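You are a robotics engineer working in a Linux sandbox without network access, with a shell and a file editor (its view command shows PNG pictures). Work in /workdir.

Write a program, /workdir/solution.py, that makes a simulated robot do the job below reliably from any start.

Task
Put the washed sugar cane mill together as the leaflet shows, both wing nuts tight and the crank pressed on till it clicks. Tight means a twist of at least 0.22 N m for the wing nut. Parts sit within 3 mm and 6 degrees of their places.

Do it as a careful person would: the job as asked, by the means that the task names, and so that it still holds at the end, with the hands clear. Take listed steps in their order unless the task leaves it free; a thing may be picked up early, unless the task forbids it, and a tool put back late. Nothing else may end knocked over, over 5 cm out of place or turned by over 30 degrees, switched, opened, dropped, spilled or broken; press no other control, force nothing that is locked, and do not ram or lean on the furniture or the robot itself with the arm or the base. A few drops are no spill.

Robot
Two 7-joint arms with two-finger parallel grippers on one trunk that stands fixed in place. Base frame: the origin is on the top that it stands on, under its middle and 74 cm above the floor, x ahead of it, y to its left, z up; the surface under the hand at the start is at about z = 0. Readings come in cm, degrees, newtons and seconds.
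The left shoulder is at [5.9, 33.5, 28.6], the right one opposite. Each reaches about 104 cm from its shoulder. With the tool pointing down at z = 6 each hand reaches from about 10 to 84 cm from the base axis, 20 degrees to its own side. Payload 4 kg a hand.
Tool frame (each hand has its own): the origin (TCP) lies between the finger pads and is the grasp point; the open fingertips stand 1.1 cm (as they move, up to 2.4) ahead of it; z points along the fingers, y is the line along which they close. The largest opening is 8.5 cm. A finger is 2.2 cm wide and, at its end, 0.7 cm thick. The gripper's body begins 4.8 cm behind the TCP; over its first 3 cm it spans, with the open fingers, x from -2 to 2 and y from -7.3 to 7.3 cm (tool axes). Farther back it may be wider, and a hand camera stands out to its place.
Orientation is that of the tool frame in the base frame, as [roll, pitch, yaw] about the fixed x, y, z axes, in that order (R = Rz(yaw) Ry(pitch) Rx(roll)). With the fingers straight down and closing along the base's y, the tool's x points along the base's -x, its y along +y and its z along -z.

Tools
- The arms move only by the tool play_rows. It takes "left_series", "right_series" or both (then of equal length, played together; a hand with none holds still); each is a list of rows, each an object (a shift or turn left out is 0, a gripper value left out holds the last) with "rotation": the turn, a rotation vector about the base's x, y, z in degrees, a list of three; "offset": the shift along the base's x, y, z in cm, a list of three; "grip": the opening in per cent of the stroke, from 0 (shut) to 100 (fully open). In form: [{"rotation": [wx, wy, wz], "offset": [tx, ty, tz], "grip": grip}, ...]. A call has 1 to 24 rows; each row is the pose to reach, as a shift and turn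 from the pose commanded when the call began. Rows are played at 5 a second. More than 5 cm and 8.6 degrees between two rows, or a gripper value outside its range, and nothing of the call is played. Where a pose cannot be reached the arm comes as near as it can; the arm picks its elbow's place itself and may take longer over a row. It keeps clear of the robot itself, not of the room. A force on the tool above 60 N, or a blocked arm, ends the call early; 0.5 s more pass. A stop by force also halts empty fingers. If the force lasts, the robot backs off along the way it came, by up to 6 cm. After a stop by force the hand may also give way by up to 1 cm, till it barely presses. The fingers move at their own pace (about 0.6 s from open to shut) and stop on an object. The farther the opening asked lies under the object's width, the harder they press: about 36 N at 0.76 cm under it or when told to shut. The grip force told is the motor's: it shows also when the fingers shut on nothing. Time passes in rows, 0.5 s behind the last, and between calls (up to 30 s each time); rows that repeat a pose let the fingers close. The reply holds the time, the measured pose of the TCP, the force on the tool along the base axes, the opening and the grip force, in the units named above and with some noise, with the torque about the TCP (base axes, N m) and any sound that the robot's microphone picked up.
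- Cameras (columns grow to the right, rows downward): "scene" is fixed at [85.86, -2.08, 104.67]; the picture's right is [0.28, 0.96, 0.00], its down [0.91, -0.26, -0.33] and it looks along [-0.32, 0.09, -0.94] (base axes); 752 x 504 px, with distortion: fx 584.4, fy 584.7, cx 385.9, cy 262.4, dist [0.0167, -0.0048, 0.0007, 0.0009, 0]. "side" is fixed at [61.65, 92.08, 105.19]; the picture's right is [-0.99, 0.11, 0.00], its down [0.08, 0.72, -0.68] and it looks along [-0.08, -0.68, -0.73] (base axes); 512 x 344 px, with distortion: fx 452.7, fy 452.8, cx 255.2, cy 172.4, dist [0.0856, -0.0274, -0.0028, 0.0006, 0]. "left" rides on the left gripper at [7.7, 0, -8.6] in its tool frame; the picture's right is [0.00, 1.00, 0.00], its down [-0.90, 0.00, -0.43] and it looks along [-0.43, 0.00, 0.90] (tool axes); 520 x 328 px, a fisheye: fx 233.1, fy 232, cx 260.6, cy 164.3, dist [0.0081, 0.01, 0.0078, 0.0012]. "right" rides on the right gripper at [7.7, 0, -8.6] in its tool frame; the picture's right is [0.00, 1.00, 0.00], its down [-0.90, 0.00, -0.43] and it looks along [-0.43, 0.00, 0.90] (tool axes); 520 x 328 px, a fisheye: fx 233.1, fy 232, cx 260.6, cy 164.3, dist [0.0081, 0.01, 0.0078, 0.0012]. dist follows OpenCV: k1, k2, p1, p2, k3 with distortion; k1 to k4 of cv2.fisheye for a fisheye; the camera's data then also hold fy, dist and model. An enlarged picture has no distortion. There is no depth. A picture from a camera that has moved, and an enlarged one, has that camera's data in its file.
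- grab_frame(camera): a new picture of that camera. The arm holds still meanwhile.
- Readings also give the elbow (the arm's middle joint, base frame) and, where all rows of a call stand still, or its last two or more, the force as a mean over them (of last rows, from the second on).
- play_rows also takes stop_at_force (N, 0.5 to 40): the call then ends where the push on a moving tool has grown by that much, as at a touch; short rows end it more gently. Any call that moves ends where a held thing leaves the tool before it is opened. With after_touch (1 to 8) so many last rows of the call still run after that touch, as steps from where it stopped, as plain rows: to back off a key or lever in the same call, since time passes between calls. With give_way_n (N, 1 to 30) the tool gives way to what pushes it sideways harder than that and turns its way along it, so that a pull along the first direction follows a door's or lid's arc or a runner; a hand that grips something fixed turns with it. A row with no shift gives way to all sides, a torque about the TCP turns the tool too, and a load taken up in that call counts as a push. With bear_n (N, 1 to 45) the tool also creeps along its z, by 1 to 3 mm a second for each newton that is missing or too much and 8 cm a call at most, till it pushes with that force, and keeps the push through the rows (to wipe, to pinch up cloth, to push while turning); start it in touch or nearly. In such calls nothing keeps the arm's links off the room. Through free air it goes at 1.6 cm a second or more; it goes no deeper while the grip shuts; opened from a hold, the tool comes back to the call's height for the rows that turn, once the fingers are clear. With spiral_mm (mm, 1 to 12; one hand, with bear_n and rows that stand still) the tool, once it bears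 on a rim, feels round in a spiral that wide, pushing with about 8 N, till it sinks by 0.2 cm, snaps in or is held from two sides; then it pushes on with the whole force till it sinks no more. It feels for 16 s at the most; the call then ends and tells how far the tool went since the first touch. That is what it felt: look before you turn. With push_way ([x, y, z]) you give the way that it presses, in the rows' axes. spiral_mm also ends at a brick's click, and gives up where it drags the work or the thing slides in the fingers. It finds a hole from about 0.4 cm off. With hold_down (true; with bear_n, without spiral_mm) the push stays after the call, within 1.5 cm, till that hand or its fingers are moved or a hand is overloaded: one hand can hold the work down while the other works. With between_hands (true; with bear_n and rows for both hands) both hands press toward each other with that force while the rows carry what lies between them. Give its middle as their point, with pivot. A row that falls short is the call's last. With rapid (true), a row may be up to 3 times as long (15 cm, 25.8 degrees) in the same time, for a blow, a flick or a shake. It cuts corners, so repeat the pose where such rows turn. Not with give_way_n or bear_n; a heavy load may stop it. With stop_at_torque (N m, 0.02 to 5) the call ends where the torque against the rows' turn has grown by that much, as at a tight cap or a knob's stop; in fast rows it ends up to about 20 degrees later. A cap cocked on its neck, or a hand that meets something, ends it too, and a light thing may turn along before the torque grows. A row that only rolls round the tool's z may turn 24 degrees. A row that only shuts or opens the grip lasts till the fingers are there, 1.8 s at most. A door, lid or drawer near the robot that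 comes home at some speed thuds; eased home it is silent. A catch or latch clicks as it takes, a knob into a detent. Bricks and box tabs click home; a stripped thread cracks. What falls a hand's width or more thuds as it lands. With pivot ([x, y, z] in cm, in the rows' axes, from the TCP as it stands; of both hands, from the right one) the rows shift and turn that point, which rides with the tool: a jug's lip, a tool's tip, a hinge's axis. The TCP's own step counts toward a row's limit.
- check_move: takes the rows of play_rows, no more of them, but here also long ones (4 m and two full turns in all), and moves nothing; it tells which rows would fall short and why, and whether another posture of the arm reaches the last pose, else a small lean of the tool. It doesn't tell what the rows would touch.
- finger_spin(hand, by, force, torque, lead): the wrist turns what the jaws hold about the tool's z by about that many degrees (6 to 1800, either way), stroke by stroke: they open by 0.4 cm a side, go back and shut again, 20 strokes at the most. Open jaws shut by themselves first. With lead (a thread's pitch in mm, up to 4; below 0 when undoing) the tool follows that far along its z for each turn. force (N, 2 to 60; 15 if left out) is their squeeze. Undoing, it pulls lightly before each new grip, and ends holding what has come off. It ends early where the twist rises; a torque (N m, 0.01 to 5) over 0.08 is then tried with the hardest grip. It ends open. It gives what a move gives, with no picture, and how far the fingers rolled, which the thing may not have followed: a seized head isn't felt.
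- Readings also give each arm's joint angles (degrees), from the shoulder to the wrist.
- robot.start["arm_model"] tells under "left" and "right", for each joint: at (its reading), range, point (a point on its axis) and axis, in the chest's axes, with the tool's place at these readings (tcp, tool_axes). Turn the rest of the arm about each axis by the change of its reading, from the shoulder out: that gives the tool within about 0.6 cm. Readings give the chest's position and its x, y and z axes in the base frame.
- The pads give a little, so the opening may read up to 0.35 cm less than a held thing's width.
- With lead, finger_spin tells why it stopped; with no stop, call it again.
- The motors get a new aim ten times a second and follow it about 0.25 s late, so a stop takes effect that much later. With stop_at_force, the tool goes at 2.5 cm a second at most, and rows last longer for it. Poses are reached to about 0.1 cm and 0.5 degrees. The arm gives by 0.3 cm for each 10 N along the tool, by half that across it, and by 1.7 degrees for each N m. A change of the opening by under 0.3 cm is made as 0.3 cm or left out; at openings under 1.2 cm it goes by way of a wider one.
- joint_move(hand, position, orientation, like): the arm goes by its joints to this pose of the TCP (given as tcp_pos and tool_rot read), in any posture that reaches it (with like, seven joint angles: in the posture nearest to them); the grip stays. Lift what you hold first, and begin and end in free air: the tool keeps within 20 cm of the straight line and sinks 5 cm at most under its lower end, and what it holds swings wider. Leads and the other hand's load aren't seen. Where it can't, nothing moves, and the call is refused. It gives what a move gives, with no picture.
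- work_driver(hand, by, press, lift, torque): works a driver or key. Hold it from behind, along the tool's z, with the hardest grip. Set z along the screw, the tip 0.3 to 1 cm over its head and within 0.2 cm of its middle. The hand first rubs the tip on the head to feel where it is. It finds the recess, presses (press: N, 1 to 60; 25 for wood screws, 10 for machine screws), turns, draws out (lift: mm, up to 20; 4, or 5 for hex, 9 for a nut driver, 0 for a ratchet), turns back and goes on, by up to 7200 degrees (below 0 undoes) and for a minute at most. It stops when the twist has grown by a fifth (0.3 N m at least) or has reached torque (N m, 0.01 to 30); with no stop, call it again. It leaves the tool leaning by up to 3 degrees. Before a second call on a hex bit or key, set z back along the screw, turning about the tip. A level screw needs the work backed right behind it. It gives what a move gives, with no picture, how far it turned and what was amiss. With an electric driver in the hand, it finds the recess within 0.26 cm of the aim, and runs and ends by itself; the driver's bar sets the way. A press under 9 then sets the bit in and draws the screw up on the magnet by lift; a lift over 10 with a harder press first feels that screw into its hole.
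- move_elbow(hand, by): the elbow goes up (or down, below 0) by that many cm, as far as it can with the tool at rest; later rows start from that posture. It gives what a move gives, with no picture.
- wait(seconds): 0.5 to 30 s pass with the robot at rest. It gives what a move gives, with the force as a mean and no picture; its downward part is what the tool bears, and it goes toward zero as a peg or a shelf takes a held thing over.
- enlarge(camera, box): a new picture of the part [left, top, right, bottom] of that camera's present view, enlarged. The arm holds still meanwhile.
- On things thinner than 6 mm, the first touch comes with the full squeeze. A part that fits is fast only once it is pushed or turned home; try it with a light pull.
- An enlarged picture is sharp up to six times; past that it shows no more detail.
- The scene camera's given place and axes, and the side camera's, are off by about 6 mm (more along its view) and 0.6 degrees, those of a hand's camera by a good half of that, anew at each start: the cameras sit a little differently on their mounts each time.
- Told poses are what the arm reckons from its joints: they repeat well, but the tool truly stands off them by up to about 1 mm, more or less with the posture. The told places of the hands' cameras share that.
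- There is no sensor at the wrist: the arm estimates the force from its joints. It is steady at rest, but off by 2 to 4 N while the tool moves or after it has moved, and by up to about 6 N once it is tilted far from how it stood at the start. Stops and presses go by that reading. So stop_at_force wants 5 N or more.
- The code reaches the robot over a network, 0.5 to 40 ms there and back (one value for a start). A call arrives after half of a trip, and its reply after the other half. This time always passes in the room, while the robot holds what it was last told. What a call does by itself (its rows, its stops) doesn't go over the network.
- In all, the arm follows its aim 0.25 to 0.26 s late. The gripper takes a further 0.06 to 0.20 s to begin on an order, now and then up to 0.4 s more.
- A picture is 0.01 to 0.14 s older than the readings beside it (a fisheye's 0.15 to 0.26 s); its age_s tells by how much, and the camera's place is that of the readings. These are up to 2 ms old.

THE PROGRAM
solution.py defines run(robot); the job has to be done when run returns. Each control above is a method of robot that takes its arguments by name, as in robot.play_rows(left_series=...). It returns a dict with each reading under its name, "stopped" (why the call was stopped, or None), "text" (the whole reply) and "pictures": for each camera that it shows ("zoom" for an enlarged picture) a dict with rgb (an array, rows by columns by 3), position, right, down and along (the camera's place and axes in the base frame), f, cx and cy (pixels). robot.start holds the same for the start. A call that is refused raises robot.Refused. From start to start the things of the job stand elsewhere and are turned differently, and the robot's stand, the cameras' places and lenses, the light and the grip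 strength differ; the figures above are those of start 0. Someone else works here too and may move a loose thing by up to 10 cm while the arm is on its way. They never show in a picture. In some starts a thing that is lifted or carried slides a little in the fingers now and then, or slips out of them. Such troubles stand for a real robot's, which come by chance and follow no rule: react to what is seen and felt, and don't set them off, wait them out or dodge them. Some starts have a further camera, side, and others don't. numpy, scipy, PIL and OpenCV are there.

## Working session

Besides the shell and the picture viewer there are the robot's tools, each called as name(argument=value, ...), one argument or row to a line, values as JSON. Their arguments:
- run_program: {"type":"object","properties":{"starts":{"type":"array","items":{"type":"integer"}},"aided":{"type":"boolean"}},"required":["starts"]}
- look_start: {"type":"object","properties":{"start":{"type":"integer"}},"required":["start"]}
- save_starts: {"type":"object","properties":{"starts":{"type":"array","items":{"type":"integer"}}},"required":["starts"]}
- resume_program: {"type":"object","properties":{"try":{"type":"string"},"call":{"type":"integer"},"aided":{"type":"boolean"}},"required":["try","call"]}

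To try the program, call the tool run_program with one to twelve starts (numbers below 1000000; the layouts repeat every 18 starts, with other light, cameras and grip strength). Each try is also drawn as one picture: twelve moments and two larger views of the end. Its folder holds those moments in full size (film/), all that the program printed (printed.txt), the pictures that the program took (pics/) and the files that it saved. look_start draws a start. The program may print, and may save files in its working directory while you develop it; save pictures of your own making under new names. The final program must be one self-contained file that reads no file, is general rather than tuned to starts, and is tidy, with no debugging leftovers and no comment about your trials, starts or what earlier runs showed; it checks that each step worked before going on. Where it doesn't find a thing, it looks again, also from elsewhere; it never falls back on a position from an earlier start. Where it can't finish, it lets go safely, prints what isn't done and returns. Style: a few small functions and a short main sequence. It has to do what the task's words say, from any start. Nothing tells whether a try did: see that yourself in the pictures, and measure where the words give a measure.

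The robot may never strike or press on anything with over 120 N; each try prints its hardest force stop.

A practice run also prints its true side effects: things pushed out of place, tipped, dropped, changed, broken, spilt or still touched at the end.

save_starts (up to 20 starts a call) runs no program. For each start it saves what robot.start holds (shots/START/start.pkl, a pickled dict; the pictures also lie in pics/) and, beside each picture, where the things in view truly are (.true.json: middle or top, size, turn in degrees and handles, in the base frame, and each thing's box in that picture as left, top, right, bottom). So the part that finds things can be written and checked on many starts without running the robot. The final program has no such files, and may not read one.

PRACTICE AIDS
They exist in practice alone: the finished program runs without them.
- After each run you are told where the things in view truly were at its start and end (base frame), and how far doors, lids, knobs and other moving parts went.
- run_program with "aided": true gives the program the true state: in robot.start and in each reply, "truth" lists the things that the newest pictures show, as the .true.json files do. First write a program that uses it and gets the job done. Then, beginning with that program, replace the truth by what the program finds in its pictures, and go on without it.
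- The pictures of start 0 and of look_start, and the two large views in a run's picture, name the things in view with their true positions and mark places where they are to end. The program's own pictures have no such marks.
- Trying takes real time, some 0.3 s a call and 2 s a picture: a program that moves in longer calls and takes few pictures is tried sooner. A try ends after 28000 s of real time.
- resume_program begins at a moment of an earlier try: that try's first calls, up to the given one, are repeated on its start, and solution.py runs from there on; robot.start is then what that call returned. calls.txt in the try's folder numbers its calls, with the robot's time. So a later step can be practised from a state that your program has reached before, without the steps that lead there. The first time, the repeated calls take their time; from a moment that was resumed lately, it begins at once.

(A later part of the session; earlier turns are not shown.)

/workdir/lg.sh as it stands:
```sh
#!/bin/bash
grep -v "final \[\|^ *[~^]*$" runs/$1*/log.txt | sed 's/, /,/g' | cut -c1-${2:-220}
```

run_program(
  starts=[36,37,38],
  aided=true,
)

```text
start 36: the program ran to its end; ended at 699 s after 509 calls; force stops 0; side effects: none; picture: runs/029_start36/film.png
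truly, at the start (base frame, cm): blue mill frame middle [46.1, -0.7, 7.6], turned 117.0 degrees; juice pan middle [74.0, -26.2, 1.9], turned -133.0 degrees; sieve plate middle [67.2, -13.4, 2.9], turned 135.0 degrees; grooved lower roller middle [24.7, 13.7, 2.8], turned -132.0 degrees; fluted drive roller middle [18.7, 9.0, 2.8], turned -131.0 degrees; brass bearing block middle [74.7, -16.9, 2.4], turned 35.0 degrees; brass bearing block middle [56.5, -15.2, 2.4], turned 155.0 degrees; blue top plate middle [54.3, -25.0, 1.6], turned 46.0 degrees; wing nut middle [25.3, 28.7, 1.6], turned 44.0 degrees; wing nut middle [30.7, 30.6, 1.6], turned 38.0 degrees; mill crank middle [34.7, 20.3, 2.1], turned -131.0 degrees; cane mill leaflet middle [22.2, -19.2, 13.3], turned 131.0 degrees; long dark parts board middle [26.2, 17.0, 0.8], turned 139.0 degrees; wide dark parts board middle [65.8, -22.6, 0.9], turned 135.0 degrees
truly, at the end (base frame, cm): blue mill frame middle [46.1, -0.7, 7.6], turned 117.0 degrees; juice pan middle [46.4, -0.7, 2.5], turned 117.0 degrees; sieve plate middle [49.5, 0.9, 3.9], turned -63.0 degrees; grooved lower roller middle [42.7, -2.4, 6.4], turned 26.0 degrees; fluted drive roller middle [42.1, -1.1, 10.6], turned -153.0 degrees; brass bearing block middle [40.4, 2.3, 8.5], turned -63.0 degrees; brass bearing block middle [45.0, -7.0, 8.5], turned 116.0 degrees; blue top plate middle [42.7, -2.3, 12.6], turned 117.0 degrees; wing nut middle [25.1, 28.5, 1.5], turned 44.0 degrees; wing nut middle [50.3, 10.5, 1.2], turned -164.0 degrees; mill crank middle [34.7, 20.3, 2.1], turned -131.0 degrees; long dark parts board middle [26.2, 17.0, 0.8], turned 139.0 degrees; wide dark parts board middle [65.8, -22.6, 0.9], turned 135.0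 degrees; cane mill leaflet middle [22.2, -19.2, 13.3], turned 131.0 degrees

start 37: the program ran to its end; ended at 1076 s after 710 calls; force stops 0; side effects: mill crank is still touched; picture: runs/029_start37/film.png
truly, at the start (base frame, cm): blue mill frame middle [50.2, -3.3, 7.6], turned 69.0 degrees; juice pan middle [53.4, -44.1, 1.9], turned 177.0 degrees; sieve plate middle [58.4, -28.8, 2.9], turned 92.0 degrees; grooved lower roller middle [49.2, 26.3, 2.8], turned 171.0 degrees; fluted drive roller middle [41.8, 28.4, 2.8], turned 172.0 degrees; brass bearing block middle [61.2, -37.2, 2.4], turned 15.0 degrees; brass bearing block middle [54.4, -16.6, 1.6], turned 83.0 degrees; blue top plate middle [43.4, -29.2, 2.0], turned 92.0 degrees; wing nut middle [57.4, 34.2, 1.9], turned 85.0 degrees; wing nut middle [63.8, 38.9, 0.7], turned -145.0 degrees; mill crank middle [60.4, 22.2, 2.1], turned 175.0 degrees; cane mill leaflet middle [20.6, 4.1, 13.3], turned 87.0 degrees; wide dark parts board middle [51.1, -34.5, 0.9], turned 92.0 degrees; long dark parts board middle [52.8, 27.0, 0.8], turned 85.0 degrees
truly, at the end (base frame, cm): blue mill frame middle [53.9, -14.4, 7.6], turned 87.0 degrees; juice pan middle [54.3, -14.5, 2.5], turned 88.0 degrees; sieve plate middle [57.8, -14.7, 3.9], turned 88.0 degrees; grooved lower roller middle [50.1, -14.3, 6.4], turned 177.0 degrees; fluted drive roller middle [50.2, -12.9, 10.6], turned -3.0 degrees; brass bearing block middle [50.4, -9.0, 8.5], turned 87.0 degrees; brass bearing block middle [49.9, -19.4, 8.5], turned 88.0 degrees; blue top plate middle [50.2, -14.2, 12.6], turned 88.0 degrees; wing nut middle [48.0, -19.3, 14.9], turned -66.0 degrees; wing nut middle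 [52.3, -9.1, 14.9], turned -38.0 degrees; mill crank middle [52.1, 11.6, 8.3], turned -111.0 degrees; long dark parts board middle [52.6, 25.5, 0.8], turned 86.0 degrees; wide dark parts board middle [51.2, -35.2, 0.9], turned 89.0 degrees; cane mill leaflet middle [20.6, 4.1, 13.3], turned 87.0 degrees

start 38: the program ran to its end; ended at 1260 s after 774 calls; force stops 0; side effects: none; picture: runs/029_start38/film.png
truly, at the start (base frame, cm): blue mill frame middle [46.6, -2.5, 7.6], turned 128.0 degrees; juice pan middle [73.1, -34.9, 1.8], turned -59.0 degrees; sieve plate middle [67.2, -13.4, 2.9], turned 135.0 degrees; grooved lower roller middle [24.7, 17.3, 2.8], turned -135.0 degrees; fluted drive roller middle [18.5, 12.9, 2.8], turned -134.0 degrees; brass bearing block middle [71.3, -21.6, 2.4], turned 9.0 degrees; brass bearing block middle [56.8, -9.1, 1.6], turned -159.0 degrees; blue top plate middle [59.2, -28.5, 2.0], turned 91.0 degrees; wing nut middle [25.7, 29.9, 1.6], turned -60.0 degrees; wing nut middle [23.7, 37.7, 0.8], turned 111.0 degrees; mill crank middle [35.1, 23.3, 2.1], turned -134.0 degrees; long dark parts board middle [26.4, 20.5, 0.8], turned 136.0 degrees; cane mill leaflet middle [23.2, -23.1, 13.3], turned 129.0 degrees
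truly, at the end (base frame, cm): blue mill frame middle [46.6, -2.6, 7.6], turned 129.0 degrees; juice pan middle [46.9, -2.5, 2.5], turned 129.0 degrees; sieve plate middle [49.6, -0.2, 3.9], turned 129.0 degrees; grooved lower roller middle [43.7, -5.0, 6.4], turned 39.0 degrees; fluted drive roller middle [43.0, -3.9, 10.6], turned 37.0 degrees; brass bearing block middle [47.0, -9.0, 8.5], turned -51.0 degrees; brass bearing block middle [40.5, -0.9, 8.5], turned 129.0 degrees; blue top plate middle [43.8, -5.0, 12.6], turned -51.0 degrees; wing nut middle [45.5, -10.2, 14.9], turned 124.0 degrees; wing nut middle [41.9, 0.3, 14.9], turned -23.0 degrees; mill crank middle [36.5, 4.2, 6.8], turned -25.0 degrees
```

```bash
cd /workdir && ./lg.sh 029_start36 200 | grep -v "^\[[0-9]* [0-9]*s\]    *play_rows\|merit\|shares" | tail -120
```

```text
[253 344s]    held ['bearing block'] moved [0.0,-0.01,-0.0,-0.0,-0.6,-0.0] share 0.63 fig 59 err [0.05,0.02,0.04] yaw 116.9/117.0 tilt 0.9/0 (call 253)
[255 346s] lowered [-5.17,3.7,12.58,-0.0,-0.2,-0.4] F [1.2,0.8,-0.2] T [-0.26,0.19,0.07] w 1.82 roll 7.0 elbow 1.3 376.7
[255 346s] let go at [-5.17,3.7,12.58,-0.0,-0.2,-0.4] z 12.6 force [1.2,0.8,-0.2]
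[259 348s]    check_seat ['bearing block'] moved [-0.14,-0.07,0.01,0.0,-0.0,0.2] share 0.59 fig 60 err [-0.12,-0.15,-0.03] yaw 117.0/116.0 tilt 0.1/0 (call 259)
[259 348s]    check_seat ['bearing block'] moved [-0.13,-0.06,-0.09,0.3,-0.7,-0.1] share 0.53 fig 61 err [-0.12,-0.13,-0.12] yaw 116.7/116.0 tilt 0.7/0 (call 259)
[259 348s] CHECKPOINT block
[266 353s] sightings bearing block [(2.65,0.72),(2.63,0.71),(1.58,0.33),(1.36,0.33),(1.21,0.27),(1.09,0.24)] err [0.04,-0.0,0.01] yaw -144.5/35.0 tilt 0.3/0 (call 266)
[266 355s] plan bearing block right grip 4 final False pick [18.0,67.0,42.0,-12.0,69.0,-103.0] put [-6.0,50.0,84.0,-2.0,59.0,-5.0] [54.0,-39.0,1.6]
[271 360s]    grasp ['bearing block'] moved [-0.01,0.0,0.01,-0.2,0.0,-0.2] share 0.72 fig 63 err [0.04,0.0,0.02] yaw -144.6/35.0 tilt 0.4/0 (call 271)
[274 361s]    shut to 1.82 [-1.1,0.6,-0.8]
[275 363s] taken bearing block width 1.82 force 38.8 [1.4,1.0,-2.9] in hand [0.0,-0.0,-0.0,0.0,0.0,0.0]
[280 370s] let go at [-37.75,10.16,1.56,-0.2,-0.1,-26.7] z 1.61 force [-0.1,2.5,0.0]
[287 375s] sightings bearing block [(2.42,0.69),(1.35,0.21),(1.32,0.18),(1.16,0.19),(1.08,0.21),(0.84,0.18)] err [0.03,-0.04,0.0] yaw 90.3/-90.0 tilt 0.0/0 (call 287)
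[287 375s] plan bearing block right grip 0 final True pick [-7.0,42.0,98.0,-0.0,40.0,-7.0] put [46.0,33.0,90.0,-0.0,57.0,19.0] [40.32,2.23,12.66]
[292 378s]    grasp ['bearing block'] moved [-0.01,0.02,-0.02,0.0,0.1,0.4] share 0.59 fig 65 err [0.03,-0.02,-0.02] yaw 90.7/-90.0 tilt 0.2/0 (call 292)
[295 380s]    shut to 1.82 [-2.1,1.8,1.1]
[297 382s]    held ['bearing block'] moved [-0.01,-0.0,-0.01,-0.0,-0.0,0.0] share 0.52 fig 66 err [0.02,0.04,0.02] yaw 90.8/-89.0 tilt 0.5/0 (call 297)
[297 382s]    held ['bearing block'] moved [-0.01,-0.02,-0.94,-0.0,-10.7,0.0] share 0.4 fig 67 err [-0.22,0.05,-0.89] yaw 90.8/-89.0 tilt 11.2/0 (call 297)
[298 383s] taken bearing block width 1.82 force 38.9 [1.0,1.6,-1.7] in hand [0.01,-0.0,0.01,-0.0,-0.0,-0.0]
[303 390s]    see_frame ['frame'] moved [0.05,-0.0,0.04,-0.0,0.0,0.0] share 0.83 fig 68 
[303 390s]    held ['bearing block'] moved [0.0,-0.01,0.05,-0.0,-0.0,-0.0] share 0.69 fig 69 err [0.05,0.04,0.05] yaw 117.0/-63.0 tilt 0.2/1 (call 303)
[303 390s]    held ['bearing block'] moved [0.01,-0.01,0.04,-0.0,-0.1,-0.0] share 0.69 fig 70 err [0.04,0.03,0.04] yaw 117.0/-63.0 tilt 0.2/1 (call 303)
[306 392s]    see_frame ['frame'] moved [0.03,0.04,0.01,-0.0,0.0,-0.1] share 0.87 fig 71 
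[306 392s]    held ['bearing block'] moved [0.0,0.0,-0.01,0.0,-0.0,-0.0] share 0.69 fig 72 err [-0.01,-0.02,-0.02] yaw 116.5/-63.0 tilt 0.1/1 (call 306)
[306 392s]    held ['bearing block'] moved [0.02,0.01,-0.17,-0.0,-1.5,-0.0] share 0.69 fig 73 err [0.05,-0.04,-0.08] yaw 116.5/-63.0 tilt 1.5/1 (call 304)
[308 394s] lowered [5.19,3.79,12.51,-0.2,-0.0,0.3] F [-0.9,-0.1,-0.8] T [-0.01,-0.04,0.06] w 1.82 roll 19.0 elbow 4.3 444.7
[308 394s] let go at [5.19,3.79,12.51,-0.2,-0.0,0.3] z 12.51 force [-0.9,-0.1,-0.8]
[312 396s]    check_seat ['bearing block'] moved [0.03,0.02,-0.0,-0.0,0.0,0.0] share 0.66 fig 74 err [0.03,-0.02,-0.04] yaw 116.8/-63.0 tilt 0.0/0 (call 312)
[312 396s]    check_seat ['bearing block'] moved [-0.1,-0.05,0.03,0.6,-0.3,0.7] share 0.54 fig 75 err [-0.1,-0.09,-0.02] yaw 117.5/-63.0 tilt 0.6/0 (call 312)
[312 396s] CHECKPOINT block
[321 402s] sightings drive roller [(2.47,0.66),(1.97,0.5),(1.17,0.33),(1.13,0.3),(1.11,0.35),(0.94,0.27)] err [-0.03,-0.02,-0.01] yaw 138.8/-131.0 tilt 2.5/90 (call 321)
[321 403s] plan drive roller left grip 1 final True pick [-73.0,31.0,132.0,24.0,25.0,-55.0] put [-44.0,38.0,90.0,-0.0,53.0,19.0] [42.74,-2.39,10.56]
[326 406s]    grasp ['drive roller'] moved [0.01,-0.0,-0.01,1.2,-0.0,-0.1] share 0.67 fig 77 err [-0.04,-0.01,-0.02] yaw 138.7/-131.0 tilt 3.7/90 (call 326)
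[329 409s]    shut to 4.03 [-1.2,-0.6,0.4]
[331 410s]    held ['drive roller'] moved [-0.03,0.01,-0.0,-0.0,-0.0,-0.1] share 0.63 fig 78 err [-0.07,-0.02,0.03] yaw 138.7/-131.0 tilt 8.2/90 (call 331)
[331 410s]    held ['drive roller'] moved [-0.02,0.02,-0.08,0.0,1.1,-0.1] share 0.68 fig 79 err [-0.06,0.0,-0.07] yaw 138.5/-131.0 tilt 8.3/90 (call 331)
[332 413s] taken drive roller width 4.03 force 39.0 [-1.6,0.4,-6.3] in hand [0.03,-0.08,0.0,-3.7,-0.0,0.1]
[336 417s]    see_frame ['frame'] moved [-0.04,-0.0,0.04,-0.0,-0.0,-0.3] share 0.87 fig 80 
[336 417s]    held ['drive roller'] moved [-0.0,-0.02,0.07,-0.0,-0.0,0.0] share 0.56 fig 81 err [-0.05,0.04,0.09] yaw 116.9/-152.0 tilt 3.9/90 (call 336)
[336 418s]    held ['drive roller'] moved [0.0,-0.01,-0.04,0.0,2.3,-0.0] share 0.62 fig 82 err [-0.06,0.04,-0.06] yaw 116.9/-152.0 tilt 4.6/90 (call 336)
[339 421s]    see_frame ['frame'] moved [-0.0,0.03,0.03,-0.1,0.0,0.0] share 0.89 fig 83 
[339 421s]    held ['drive roller'] moved [-0.0,-0.0,0.02,-0.0,-0.0,-0.0] share 0.6 fig 84 err [0.06,0.0,0.07] yaw 116.4/-154.0 tilt 3.5/90 (call 337)
[339 421s]    held ['drive roller'] moved [-0.0,0.0,-0.09,0.0,2.5,-0.0] share 0.7 fig 85 err [-0.05,0.01,0.02] yaw 116.4/-154.0 tilt 4.2/90 (call 339)
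[341 423s] lowered [-0.0,3.77,10.67,3.5,0.1,-0.0] F [-2.6,0.5,-0.5] T [0.1,-0.27,0.16] w 4.03 roll 20.0 elbow 1.4 485.7
[341 423s] let go at [-0.0,3.77,10.67,3.5,0.1,-0.0] z 10.7 force [-2.6,0.5,-0.5]
[345 425s]    check_seat ['drive roller'] moved [0.04,-0.02,0.0,-0.0,-0.0,-0.3] share 0.61 fig 86 err [0.02,-0.03,-0.02] yaw 116.1/-153.0 tilt 3.7/90 (call 345)
[345 425s]    check_seat ['drive roller'] moved [0.11,-0.2,0.15,0.8,1.8,-0.2] share 0.74 fig 87 err [0.09,-0.21,0.13] yaw 116.2/-153.0 tilt 5.2/90 (call 345)
[345 425s] CHECKPOINT roller
[354 431s] sightings top plate [(3.13,0.9),(3.13,0.9),(3.12,0.9),(0.73,0.26),(0.39,0.05),(0.37,0.07)] err [0.07,-0.03,0.3] yaw 46.2/46.0 tilt 5.4/4 (call 354)
[354 431s] plan top plate right grip 0 final True pick [7.0,42.0,101.0,7.0,33.0,-45.0] put [40.0,32.0,94.0,-0.0,54.0,-77.0] [42.7,-2.36,13.03]
[357 434s]     move_elbow right hand out of reach,approached as far as the arm can: row 1
[360 435s]    grasp ['top plate'] moved [-0.02,0.02,-0.18,-0.6,-0.3,-0.1] share 0.79 fig 89 err [0.05,-0.0,0.11] yaw 46.2/46.0 tilt 5.2/4 (call 360)
[363 437s]    shut to 5.61 [0.4,0.1,-0.5]
[365 438s]    held ['top plate'] moved [-0.01,0.01,-0.02,0.0,-0.0,0.0] share 0.8 fig 90 err [0.03,-0.01,0.06] yaw 46.4/46.0 tilt 5.3/4 (call 365)
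[365 438s]    held ['top plate'] moved [-0.0,0.0,-0.06,0.0,-0.4,0.1] share 0.85 fig 91 err [0.02,-0.01,0.02] yaw 46.5/46.0 tilt 4.9/4 (call 365)
[366 439s] taken top plate width 5.61 force 38.6 [-1.6,-0.4,-4.9] in hand [0.01,0.01,0.02,-0.0,-0.0,-0.0]
[368 444s]     move_elbow right hand out of reach,approached as far as the arm can: row 1
[371 446s]    see_frame ['frame'] moved [0.01,-0.01,0.03,0.0,-0.0,0.3] share 0.88 fig 92 
[371 446s]    held ['top plate'] moved [0.02,-0.01,-0.11,-0.0,-0.1,0.0] share 0.77 fig 93 err [0.03,0.02,-0.09] yaw 116.7/117.0 tilt 0.2/1 (call 371)
[371 446s]    held ['top plate'] moved [0.02,-0.01,-0.1,-0.0,-0.5,0.1] share 0.79 fig 94 err [0.04,0.01,-0.07] yaw 116.8/117.0 tilt 0.6/1 (call 371)
[374 448s]    see_frame ['frame'] moved [0.02,0.02,0.04,0.0,-0.0,0.0] share 0.89 fig 95 
[374 448s]    held ['top plate'] moved [0.0,0.0,0.0,0.0,-0.1,0.0] share 0.78 fig 96 err [0.03,-0.02,0.03] yaw 116.7/117.0 tilt 0.2/1 (call 372)
[374 448s]    held ['top plate'] moved [0.01,0.01,0.02,-0.0,-0.4,0.0] share 0.79 fig 97 err [0.04,-0.03,0.05] yaw 116.8/117.0 tilt 0.6/1 (call 372)
[376 450s] lowered [0.01,3.76,12.94,0.3,-0.0,0.1] F [-0.8,1.8,-1.0] T [-0.29,0.12,0.22] w 5.61 roll -77.0 elbow 6.9 528.7
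[376 450s] let go at [0.01,3.76,12.94,0.3,-0.0,0.1] z 12.97 force [-0.8,1.8,-1.0]
[380 452s]    check_seat ['top plate'] moved [-0.01,-0.01,-0.02,-0.0,0.0,0.2] share 0.75 fig 98 err [0.03,0.02,-0.04] yaw 117.1/117.0 tilt 0.0/0 (call 376)
[380 452s]    check_seat ['top plate'] moved [-0.08,0.0,0.22,2.2,0.5,0.8] share 0.66 fig 99 err [-0.04,0.02,0.21] yaw 117.7/117.0 tilt 2.2/0 (call 376)
[380 452s] CHECKPOINT plate
[390 460s] sightings wing nut [(2.81,0.81),(2.8,0.81),(1.47,0.34),(1.19,0.28),(1.14,0.28),(1.09,0.25)] err [-0.09,-0.01,0.01] yaw 37.4/38.0 tilt 90.2/90 (call 390)
[390 463s] plan wing nut left grip 12 final False pick [0.0,43.0,114.0,-5.0,53.0,-4.0] put [-15.0,63.0,63.0,-8.0,83.0,-12.0] [49.44,16.97,0.76]
[395 468s]    grasp ['wing nut'] moved [0.04,0.01,0.08,-0.7,-0.7,0.4] share 0.73 fig 101 err [-0.06,-0.03,0.09] yaw 38.0/38.0 tilt 89.6/90 (call 395)
[398 470s]    shut to 1.75 [-0.5,-0.5,1.2]
[399 470s] taken wing nut width 1.75 force 39.2 [-1.8,0.3,-1.2] in hand [-0.65,0.33,0.03,7.9,15.6,-4.4]
[403 475s] let go at [14.18,-10.92,0.76,58.0,-75.2,-53.1] z 0.8 force [-1.5,0.0,4.1]
[408 478s]     move_elbow left hand out of reach,approached as far as the arm can: row 1
[411 480s] sightings wing nut [(2.8,0.79),(2.76,0.75),(1.71,0.37),(1.69,0.4),(1.56,0.35),(1.49,0.34)] err [-0.04,0.06,0.01] yaw 30.8/31.0 tilt 90.4/90 (call 411)
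[411 481s] plan wing nut left grip 4 final True pick [-27.0,51.0,85.0,10.0,57.0,26.0] put [-15.0,62.0,80.0,-66.0,89.0,144.0] [43.39,-7.89,14.43]
[416 484s]    grasp ['wing nut'] moved [0.01,0.01,0.06,0.0,-0.5,-0.5] share 0.72 fig 103 err [-0.02,0.06,0.07] yaw 30.5/31.0 tilt 90.0/90 (call 416)
[419 487s]    shut to 1.45 [-0.4,-0.2,2.6]
[421 488s] PRINT g: the wing nut is not between the fingers
[428 492s] sightings wing nut [] 
[433 495s] sightings wing nut [(2.81,0.79),(2.51,0.76),(2.35,0.69),(2.33,0.69),(2.14,0.63),(2.02,0.66)] err [-0.03,-0.02,0.02] yaw -143.6/-144.0 tilt 120.8/120 (call 433)
[438 499s] sightings wing nut [(2.56,0.71),(2.55,0.71),(2.54,0.71),(1.44,0.36),(1.27,0.29),(1.17,0.33)] err [-0.04,-0.0,-0.02] yaw -143.9/-144.0 tilt 120.5/120 (call 438)
[438 501s] plan wing nut left grip 12 final False pick [-16.0,41.0,109.0,0.0,30.0,-51.0] put [-21.0,44.0,101.0,-0.0,36.0,69.0] [49.04,16.0,1.3]
[441 504s]     move_elbow left hand out of reach,approached as far as the arm can: row 1
[444 506s]    grasp ['wing nut'] moved [-0.02,0.0,0.09,0.3,-0.1,0.2] share 0.67 fig 105 err [-0.03,-0.02,0.07] yaw -143.7/-144.0 tilt 120.4/120 (call 444)
[447 508s]    shut to 2.31 [-1.0,0.7,0.9]
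[448 508s] taken wing nut width 2.31 force 39.1 [-1.5,-0.4,-0.7] in hand [-0.03,0.0,0.0,0.0,1.2,-0.7]
[452 514s] let go at [13.55,-10.13,1.27,118.7,-26.8,-17.1] z 1.31 force [-1.3,0.2,3.6]
[459 518s] sightings wing nut [(2.52,0.77),(2.5,0.76),(1.45,0.36),(1.36,0.41),(1.25,0.36),(1.21,0.33)] err [-0.01,-0.01,0.0] yaw 91.1/91.0 tilt 120.2/120 (call 459)
[459 520s] plan wing nut left grip 8 final False pick [-16.0,63.0,64.0,-8.0,83.0,-13.0] put [-3.0,53.0,90.0,-33.0,57.0,-40.0] [49.52,15.17,1.3]
[464 524s]    grasp ['wing nut'] moved [0.0,-0.02,0.05,0.4,-0.2,0.3] share 0.73 fig 107 err [-0.0,-0.03,0.05] yaw 91.3/91.0 tilt 120.0/120 (call 464)
[467 526s]    shut to 3.6 [-1.0,-0.4,0.1]
[469 527s]    held ['wing nut'] moved [0.13,0.01,-0.02,-3.2,0.1,-2.3] share 0.71 fig 108 err [-0.12,-0.04,0.05] yaw 89.3/91.0 tilt 119.8/120 (call 466)
[469 527s]    held ['wing nut'] moved [0.1,0.01,-0.01,-2.7,1.8,-1.7] share 0.81 fig 109 err [-0.07,0.06,-0.04] yaw 89.9/90.0 tilt 118.1/118 (call 469)
[470 528s] taken wing nut width 3.6 force 39.2 [-1.1,-0.7,-1.7] in hand [-0.11,0.08,0.08,2.6,0.1,0.4]
[474 531s] let go at [12.58,-10.21,1.34,116.7,36.3,18.7] z 1.38 force [-4.5,1.3,3.1]
[481 535s] sightings wing nut [(2.68,0.78),(2.66,0.77),(2.64,0.74),(1.28,0.31),(1.26,0.34),(1.13,0.23)] err [-0.08,0.0,-0.07] yaw 152.2/152.0 tilt 120.0/120 (call 481)
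[481 536s] plan wing nut left grip 10 final True pick [4.0,61.0,82.0,-39.0,71.0,-33.0] put [-14.0,62.0,80.0,-66.0,90.0,144.0] [43.39,-7.89,14.43]
[486 539s]    grasp ['wing nut'] moved [0.02,-0.03,0.16,0.7,-0.3,0.4] share 0.58 fig 111 err [0.05,0.0,-0.01] yaw 152.5/152.0 tilt 119.8/119 (call 474)
[489 541s]    shut to 0.0 [-3.0,0.7,-0.5]
[491 542s] PRINT g: the wing nut is not between the fingers
[498 545s] sightings wing nut [(2.73,0.77),(2.72,0.76),(1.88,0.41),(1.82,0.39),(1.18,0.24),(1.09,0.21)] err [-0.02,-0.02,-0.01] yaw -155.7/-155.0 tilt 89.8/90 (call 498)
[498 546s] plan wing nut left grip 5 final True pick [-15.0,40.0,113.0,-35.0,20.0,83.0] put [-13.0,56.0,98.0,-79.0,79.0,-26.0] [43.39,-7.89,14.43]
[501 549s]     move_elbow left hand out of reach,approached as far as the arm can: row 1
[504 551s]    grasp ['wing nut'] moved [0.01,-0.0,0.02,13.6,-0.4,0.4] share 0.72 fig 113 err [-0.03,-0.02,0.01] yaw -155.2/-155.0 tilt 89.4/90 (call 504)
[507 553s]    shut to 0.0 [-3.1,-0.4,3.2]
[509 554s] PRINT g: the wing nut is not between the fingers
Traceback (most recent call last):
  File "solution.py",line 1711,in run
    try: dev_main(bench)
  File "solution.py",line 1701,in dev_main
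    if thing.seat is None: attempt(bench,3,fit_part,thing,seat)
  File "solution.py",line 1525,in attempt
    raise Trouble(f'{step.__name__} failed {tries} times')
<run_path>.Trouble: g failed 3 times
[509 554s] PRINT Trouble('g failed 3 times')
[509 554s] [0.74,0.72]
[509 554s] CHECKPOINT end
[509 554s] cpu 134.703858459
```

View /workdir/runs/029_start36/film.png

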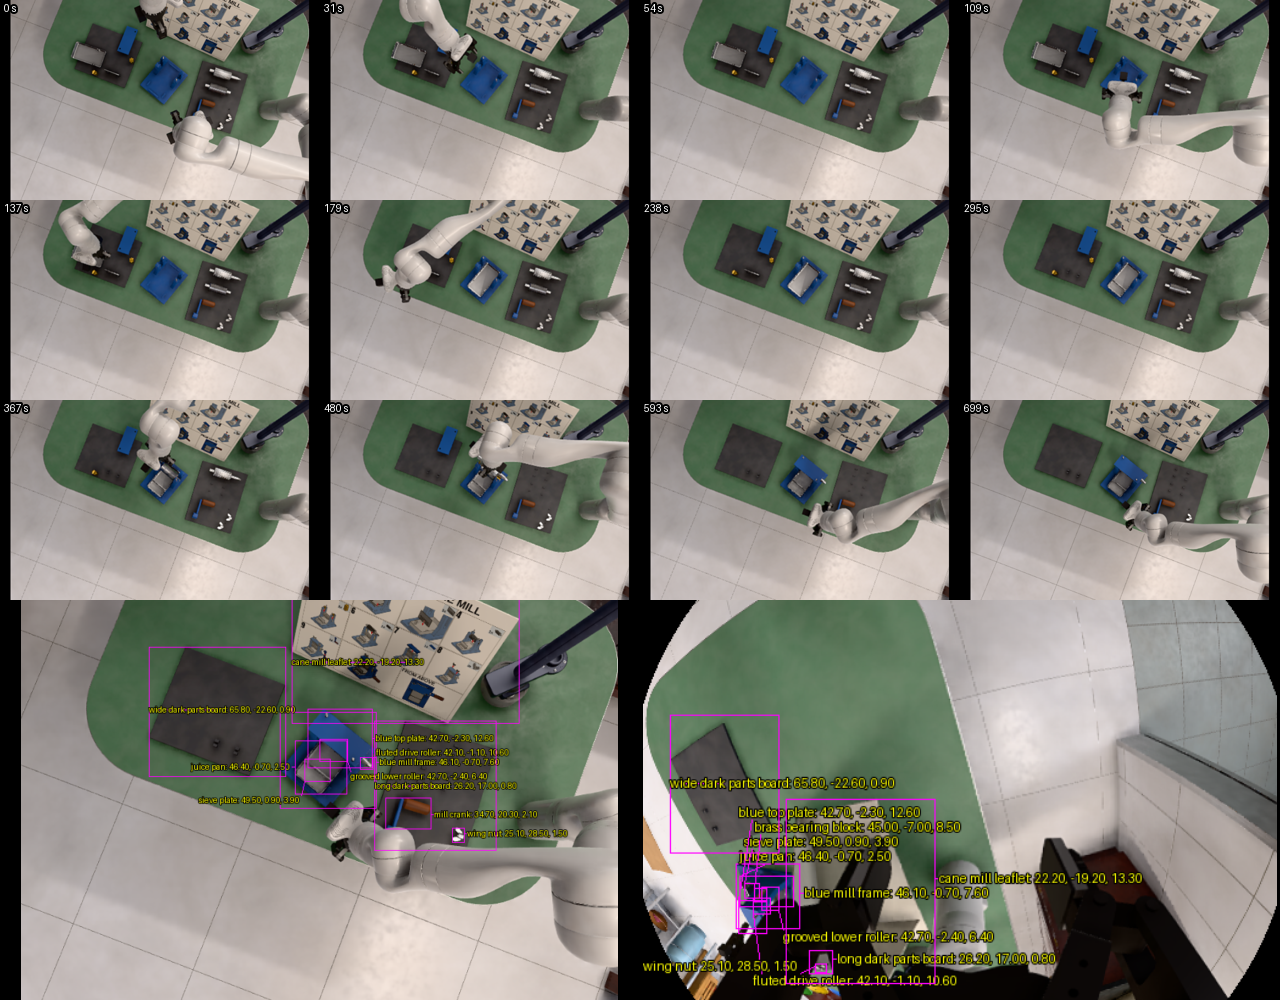

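```bash
cd /workdir && ./lg.sh 029_start37 220 | grep -v "merit\|shares" | awk '/CHECKPOINT plate/{f=1} f' | grep -v "see_frame\|held \[" | head -120
```

```text
[309 340s] CHECKPOINT plate
[318 346s] sightings wing nut [(2.45,0.77),(1.26,0.37),(1.15,0.37),(1.12,0.36),(1.01,0.3),(0.98,0.29)] err [-0.0,0.02,-0.02] yaw -94.8/85.0 tilt 0.4/0 (call 318)
[318 348s] plan wing nut left grip 0 final True pick [2.0,45.0,91.0,-0.0,44.0,-83.0] put [-47.0,37.0,77.0,0.0,66.0,4.0] [43.15,-6.13,14.43]
[321 351s]     move_elbow left hand out of reach,approached as far as the arm can: row 1
[324 353s]    grasp ['wing nut'] moved [0.01,-0.01,0.04,0.2,-0.3,-0.1] share 0.72 fig 96 err [0.0,0.01,0.03] yaw -94.9/85.0 tilt 0.0/0 (call 324)
[327 355s]    shut to 0.4 [0.6,-0.6,3.3]
[330 357s] taken wing nut width 0.4 force 30.5 [-1.5,1.4,-2.2] in hand [-0.01,0.01,-0.0,0.0,-0.0,0.0]
[340 369s] lowered [-5.28,5.63,14.46,-0.2,0.2,-120.0] F [1.4,-2.6,2.5] T [-0.25,0.35,0.1] w 0.4 roll 5.0 elbow 6.4 459.8
[340 369s] let go at [-5.28,5.63,14.46,-0.2,0.2,-120.0] z 14.47 force [1.4,-2.6,2.5]
[344 372s]    check_seat ['wing nut'] moved [0.02,-0.04,-0.01,0.0,-0.0,-0.7] share 0.75 fig 105 err [0.05,0.02,0.01] yaw -51.7/-51.0 tilt 0.0/0 (call 344)
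[344 372s]    check_seat ['wing nut'] moved [-0.03,0.02,-0.17,0.1,-0.2,-0.7] share 0.78 fig 106 err [-0.0,0.08,-0.15] yaw -51.7/-51.0 tilt 0.2/0 (call 344)
[344 372s] CHECKPOINT nut
[351 375s]    grasp ['wing nut'] moved [-0.0,-0.01,-0.08,0.2,-0.4,-0.7] share 0.71 fig 107 err [0.02,0.05,-0.06] yaw -51.7/-51.0 tilt 0.4/0 (call 351)
[354 377s]    shut to 0.4 [0.6,0.9,-0.1]
[359 387s]     move_elbow left hand out of reach,approached as far as the arm can: row 1
[367 397s]     move_elbow left hand out of reach,approached as far as the arm can: row 1
[375 407s]     move_elbow left hand out of reach,approached as far as the arm can: row 1
[383 421s]     move_elbow left hand out of reach,approached as far as the arm can: row 1
[391 430s]     move_elbow left hand out of reach,approached as far as the arm can: row 1
[399 440s]     move_elbow left hand out of reach,approached as far as the arm can: row 1
[407 450s]     move_elbow left hand out of reach,approached as far as the arm can: row 1
[415 460s]     move_elbow left hand out of reach,approached as far as the arm can: row 1
[423 472s]     move_elbow left hand out of reach,approached as far as the arm can: row 1
[431 484s]     move_elbow left hand out of reach,approached as far as the arm can: row 1
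[439 497s]     move_elbow left hand out of reach,approached as far as the arm can: row 1
[447 509s]     move_elbow left hand out of reach,approached as far as the arm can: row 1
[450 516s]     play_rows stopped in row 16 (left hand): the torque grew by the amount asked; the commanded pose is now the measured one
[450 516s] stopped [-5.19,5.7,13.9,0.1,0.7,-146.0] F [2.9,0.7,2.9] T [-0.17,0.18,0.08] w 0.4 roll 31.0 elbow 2.3 659.2
[453 520s] tight True [-5.18,5.69,13.9,0.2,0.6,-153.9] F [-0.7,0.6,3.6] T [-0.22,0.28,0.64] w 0.45 roll 39.0 elbow 2.8 662.5
[453 520s] let go at [-5.18,5.69,13.9,0.2,0.6,-153.9] z 13.9 force [-0.7,0.6,3.6]
[455 521s] CHECKPOINT tight
[462 527s] sightings wing nut [(2.8,0.86),(2.79,0.85),(2.79,0.85),(1.4,0.35),(1.33,0.33),(1.15,0.32)] err [-0.02,0.1,-0.04] yaw -144.9/-145.0 tilt 120.6/120 (call 462)
[462 529s] plan wing nut left grip 12 final False pick [22.0,61.0,69.0,-32.0,65.0,-55.0] put [16.0,53.0,80.0,0.0,63.0,-78.0] [52.56,45.53,0.76]
[465 531s]     move_elbow left hand out of reach,approached as far as the arm can: row 1
[468 533s]    grasp ['wing nut'] moved [-0.01,0.02,0.08,1.1,-0.3,0.6] share 0.69 fig 109 err [-0.03,0.08,0.04] yaw -144.3/-145.0 tilt 120.2/120 (call 468)
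[471 535s]    shut to 1.92 [0.4,1.5,2.1]
[472 535s] taken wing nut width 1.92 force 33.5 [-1.2,1.1,2.2] in hand [-0.01,-0.02,-0.0,-0.5,0.2,-0.0]
[474 538s]     move_elbow left hand out of reach,approached as far as the arm can: row 1
[477 540s] let go at [46.39,15.17,0.85,36.5,105.1,104.4] z 0.85 force [-0.5,-0.5,4.7]
[484 544s] sightings wing nut [(2.6,0.76),(2.59,0.76),(1.5,0.36),(1.37,0.3),(1.31,0.32),(1.28,0.28)] err [-0.05,0.08,0.02] yaw -137.6/-138.0 tilt 91.9/90 (call 484)
[484 545s] plan wing nut left grip 3 final True pick [18.0,44.0,101.0,-3.0,34.0,69.0] put [2.0,66.0,97.0,-82.0,92.0,-17.0] [50.32,2.32,14.4]
[487 548s]     move_elbow left hand out of reach,approached as far as the arm can: row 1
[490 550s]    grasp ['wing nut'] moved [0.01,-0.01,-0.05,1.2,-1.1,0.5] share 0.73 fig 111 err [-0.04,0.09,-0.04] yaw -137.5/-138.0 tilt 90.9/90 (call 490)
[493 551s]    shut to 3.52 [-1.0,1.2,4.1]
[496 553s] taken wing nut width 3.52 force 33.3 [-0.3,-0.1,2.0] in hand [-0.01,0.47,0.23,17.7,-1.1,0.4]
[498 555s]     move_elbow left hand out of reach,approached as far as the arm can: row 1
[500 557s]     move_elbow left hand out of reach,approached as far as the arm can: row 1
[508 564s] lowered [5.1,1.83,14.5,0.2,0.3,-92.8] F [0.3,0.8,9.2] T [0.68,0.43,0.23] w 3.52 roll -18.0 elbow 4.7 733.7
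[508 564s] let go at [5.1,1.83,14.5,0.2,0.3,-92.8] z 14.49 force [0.3,0.8,9.2]
[512 567s]    check_seat ['wing nut'] moved [-0.02,-0.09,0.02,-0.0,0.0,-1.3] share 0.8 fig 120 err [0.01,0.01,0.03] yaw -25.3/-25.0 tilt 0.0/0 (call 512)
[512 567s]    check_seat ['wing nut'] moved [-0.03,-0.16,0.06,-0.6,0.1,-1.5] share 0.8 fig 121 err [0.0,-0.06,0.08] yaw -25.6/-25.0 tilt 0.7/0 (call 512)
[512 567s] CHECKPOINT nut
[519 571s]    grasp ['wing nut'] moved [-0.03,-0.01,-0.09,-0.5,0.4,-0.7] share 0.73 fig 122 err [-0.0,0.09,-0.08] yaw -24.8/-25.0 tilt 0.7/0 (call 519)
[522 574s]    shut to 0.4 [-1.3,0.1,1.5]
[527 584s]     move_elbow left hand out of reach,approached as far as the arm can: row 1
[535 596s]     move_elbow left hand out of reach,approached as far as the arm can: row 1
[543 607s]     move_elbow left hand out of reach,approached as far as the arm can: row 1
[551 618s]     move_elbow left hand out of reach,approached as far as the arm can: row 1
[559 630s]     move_elbow left hand out of reach,approached as far as the arm can: row 1
[567 640s]     move_elbow left hand out of reach,approached as far as the arm can: row 1
[575 650s]     move_elbow left hand out of reach,approached as far as the arm can: row 1
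[583 660s]     move_elbow left hand out of reach,approached as far as the arm can: row 1
[591 672s]     move_elbow left hand out of reach,approached as far as the arm can: row 1
[599 683s]     move_elbow left hand out of reach,approached as far as the arm can: row 1
[607 696s]     move_elbow left hand out of reach,approached as far as the arm can: row 1
[615 708s]     move_elbow left hand out of reach,approached as far as the arm can: row 1
[618 714s]     play_rows stopped in row 15 (left hand): the torque grew by the amount asked; the commanded pose is now the measured one
[618 714s] stopped [5.2,1.88,13.86,0.1,-0.5,-124.1] F [-0.4,-1.0,2.2] T [-0.04,-0.04,-0.07] w 0.4 roll 20.0 elbow 1.9 933.9
[619 715s] tight True [5.19,1.87,13.86,-0.1,-0.4,-125.9] F [0.2,-0.8,1.6] T [-0.14,0.27,0.43] w 0.45 roll 22.0 elbow 2.0 935.0
[619 715s] let go at [5.19,1.87,13.86,-0.1,-0.4,-125.9] z 13.85 force [0.2,-0.8,1.6]
[621 716s] CHECKPOINT tight
[628 720s] sightings crank [(3.28,0.95),(3.26,0.95),(1.16,0.28),(0.96,0.23),(0.81,0.21),(0.77,0.18)] err [0.04,-0.04,-0.01] yaw 85.1/175.0 tilt 89.9/90 (call 470)
[628 721s] plan crank left grip 20 final False pick [14.0,58.0,86.0,-48.0,64.0,142.0] put [15.0,46.0,119.0,-110.0,39.0,-34.0] [57.29,21.17,1.0]
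[631 724s]     move_elbow left hand out of reach,approached as far as the arm can: row 1
[634 726s]    grasp ['crank'] moved [-0.01,-0.01,0.04,-0.2,0.1,0.0] share 0.88 fig 124 err [0.02,0.04,0.03] yaw 85.1/175.0 tilt 89.9/90 (call 634)
[637 728s]    shut to 2.59 [0.3,0.7,3.0]
[638 728s] taken crank width 2.59 force 33.8 [-1.0,2.3,0.8] in hand [0.0,0.0,0.0,-0.0,0.0,0.0]
[640 733s]     play_rows stopped in row 17 (left hand): the held thing left the tool; the commanded pose is now the measured one
[640 733s] PRINT g: the crank has left the fingers
[647 737s] sightings crank [(3.22,0.94),(1.24,0.3),(1.08,0.26),(0.95,0.27),(0.85,0.2),(0.72,0.16)] err [-0.02,0.06,-0.02] yaw 115.7/26.0 tilt 89.9/90 (call 647)
[647 738s] plan crank left grip 11 final False pick [22.0,54.0,100.0,-69.0,49.0,145.0] put [37.0,66.0,61.0,-23.0,93.0,-12.0] [55.83,44.79,0.2]
[650 741s]     move_elbow left hand out of reach,approached as far as the arm can: row 1
[653 743s]    grasp ['crank'] moved [0.01,-0.01,0.05,-0.1,-0.0,0.0] share 0.88 fig 126 err [-0.01,0.05,0.03] yaw 115.7/26.0 tilt 89.9/90 (call 653)
[656 744s]    shut to 2.59 [1.2,1.3,2.7]
[657 745s] taken crank width 2.59 force 33.4 [0.3,2.5,2.2] in hand [0.0,-0.0,0.0,0.0,0.0,-0.0]
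[662 751s] let go at [46.88,12.05,0.19,55.8,-65.7,66.7] z 0.19 force [0.5,1.2,0.8]
[667 754s]     move_elbow left hand out of reach,approached as far as the arm can: row 1
[670 755s] sightings crank [(3.2,0.93),(1.77,0.52),(1.63,0.3),(1.05,0.25),(0.95,0.2),(0.9,0.21)] err [-0.04,-0.0,0.03] yaw 148.9/150.0 tilt 80.6/10 (call 670)
[670 755s] plan crank left grip 1 final True pick [3.0,64.0,59.0,16.0,83.0,28.0] put [-4.0,50.0,89.0,-51.0,70.0,139.0] [49.34,5.02,10.55]
[675 758s]    grasp ['crank'] moved [-0.0,0.02,0.0,-0.1,-0.2,0.0] share 0.83 fig 128 err [-0.04,0.01,0.03] yaw 149.2/150.0 tilt 80.4/10 (call 675)
[678 760s]    shut to 2.56 [1.3,1.9,1.1]
[681 762s] taken crank width 2.56 force 33.5 [0.1,-0.5,-1.1] in hand [0.07,-0.0,-0.04,0.0,0.1,0.1]
[683 765s]     move_elbow left hand out of reach,approached as far as the arm can: row 1
[695 778s]    shut to 5.6 [4.6,0.8,-0.2]
[695 778s] holder [33.0,31.0,99.0,10.0,41.0,137.0] [4.6,0.8,-0.2]
[705 792s]     play_rows stopped in row 5 (left hand): FORCE
[707 812s]     play_rows the left tool went since the first touch: [0.15,-0.49,-0.27] stopped in row 3 (left hand): it sank and bears again,or is held from two sides; the commanded pose is now the measured one
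[707 812s] PRINT g: the crank does not go in
[710 820s]     play_rows stopped in row 7 (right hand): the held thing left the tool; the commanded pose is now the measured one
[710 820s] PRINT g: the right arm was stopped on its way
Traceback (most recent call last):
  File "solution.py",line 1711,in run
    try: dev_main(bench)
  File "solution.py",line 1701,in dev_main
    if thing.seat is None: attempt(bench,3,fit_part,thing,seat)
  File "solution.py",line 1525,in attempt
    raise Trouble(f'{step.__name__} failed {tries} times')
<run_path>.Trouble: g failed 3 times
[710 820s] PRINT Trouble('g failed 3 times')
[710 820s] [0.2]
[710 820s] CHECKPOINT end
[710 820s] cpu 88.86109874
```

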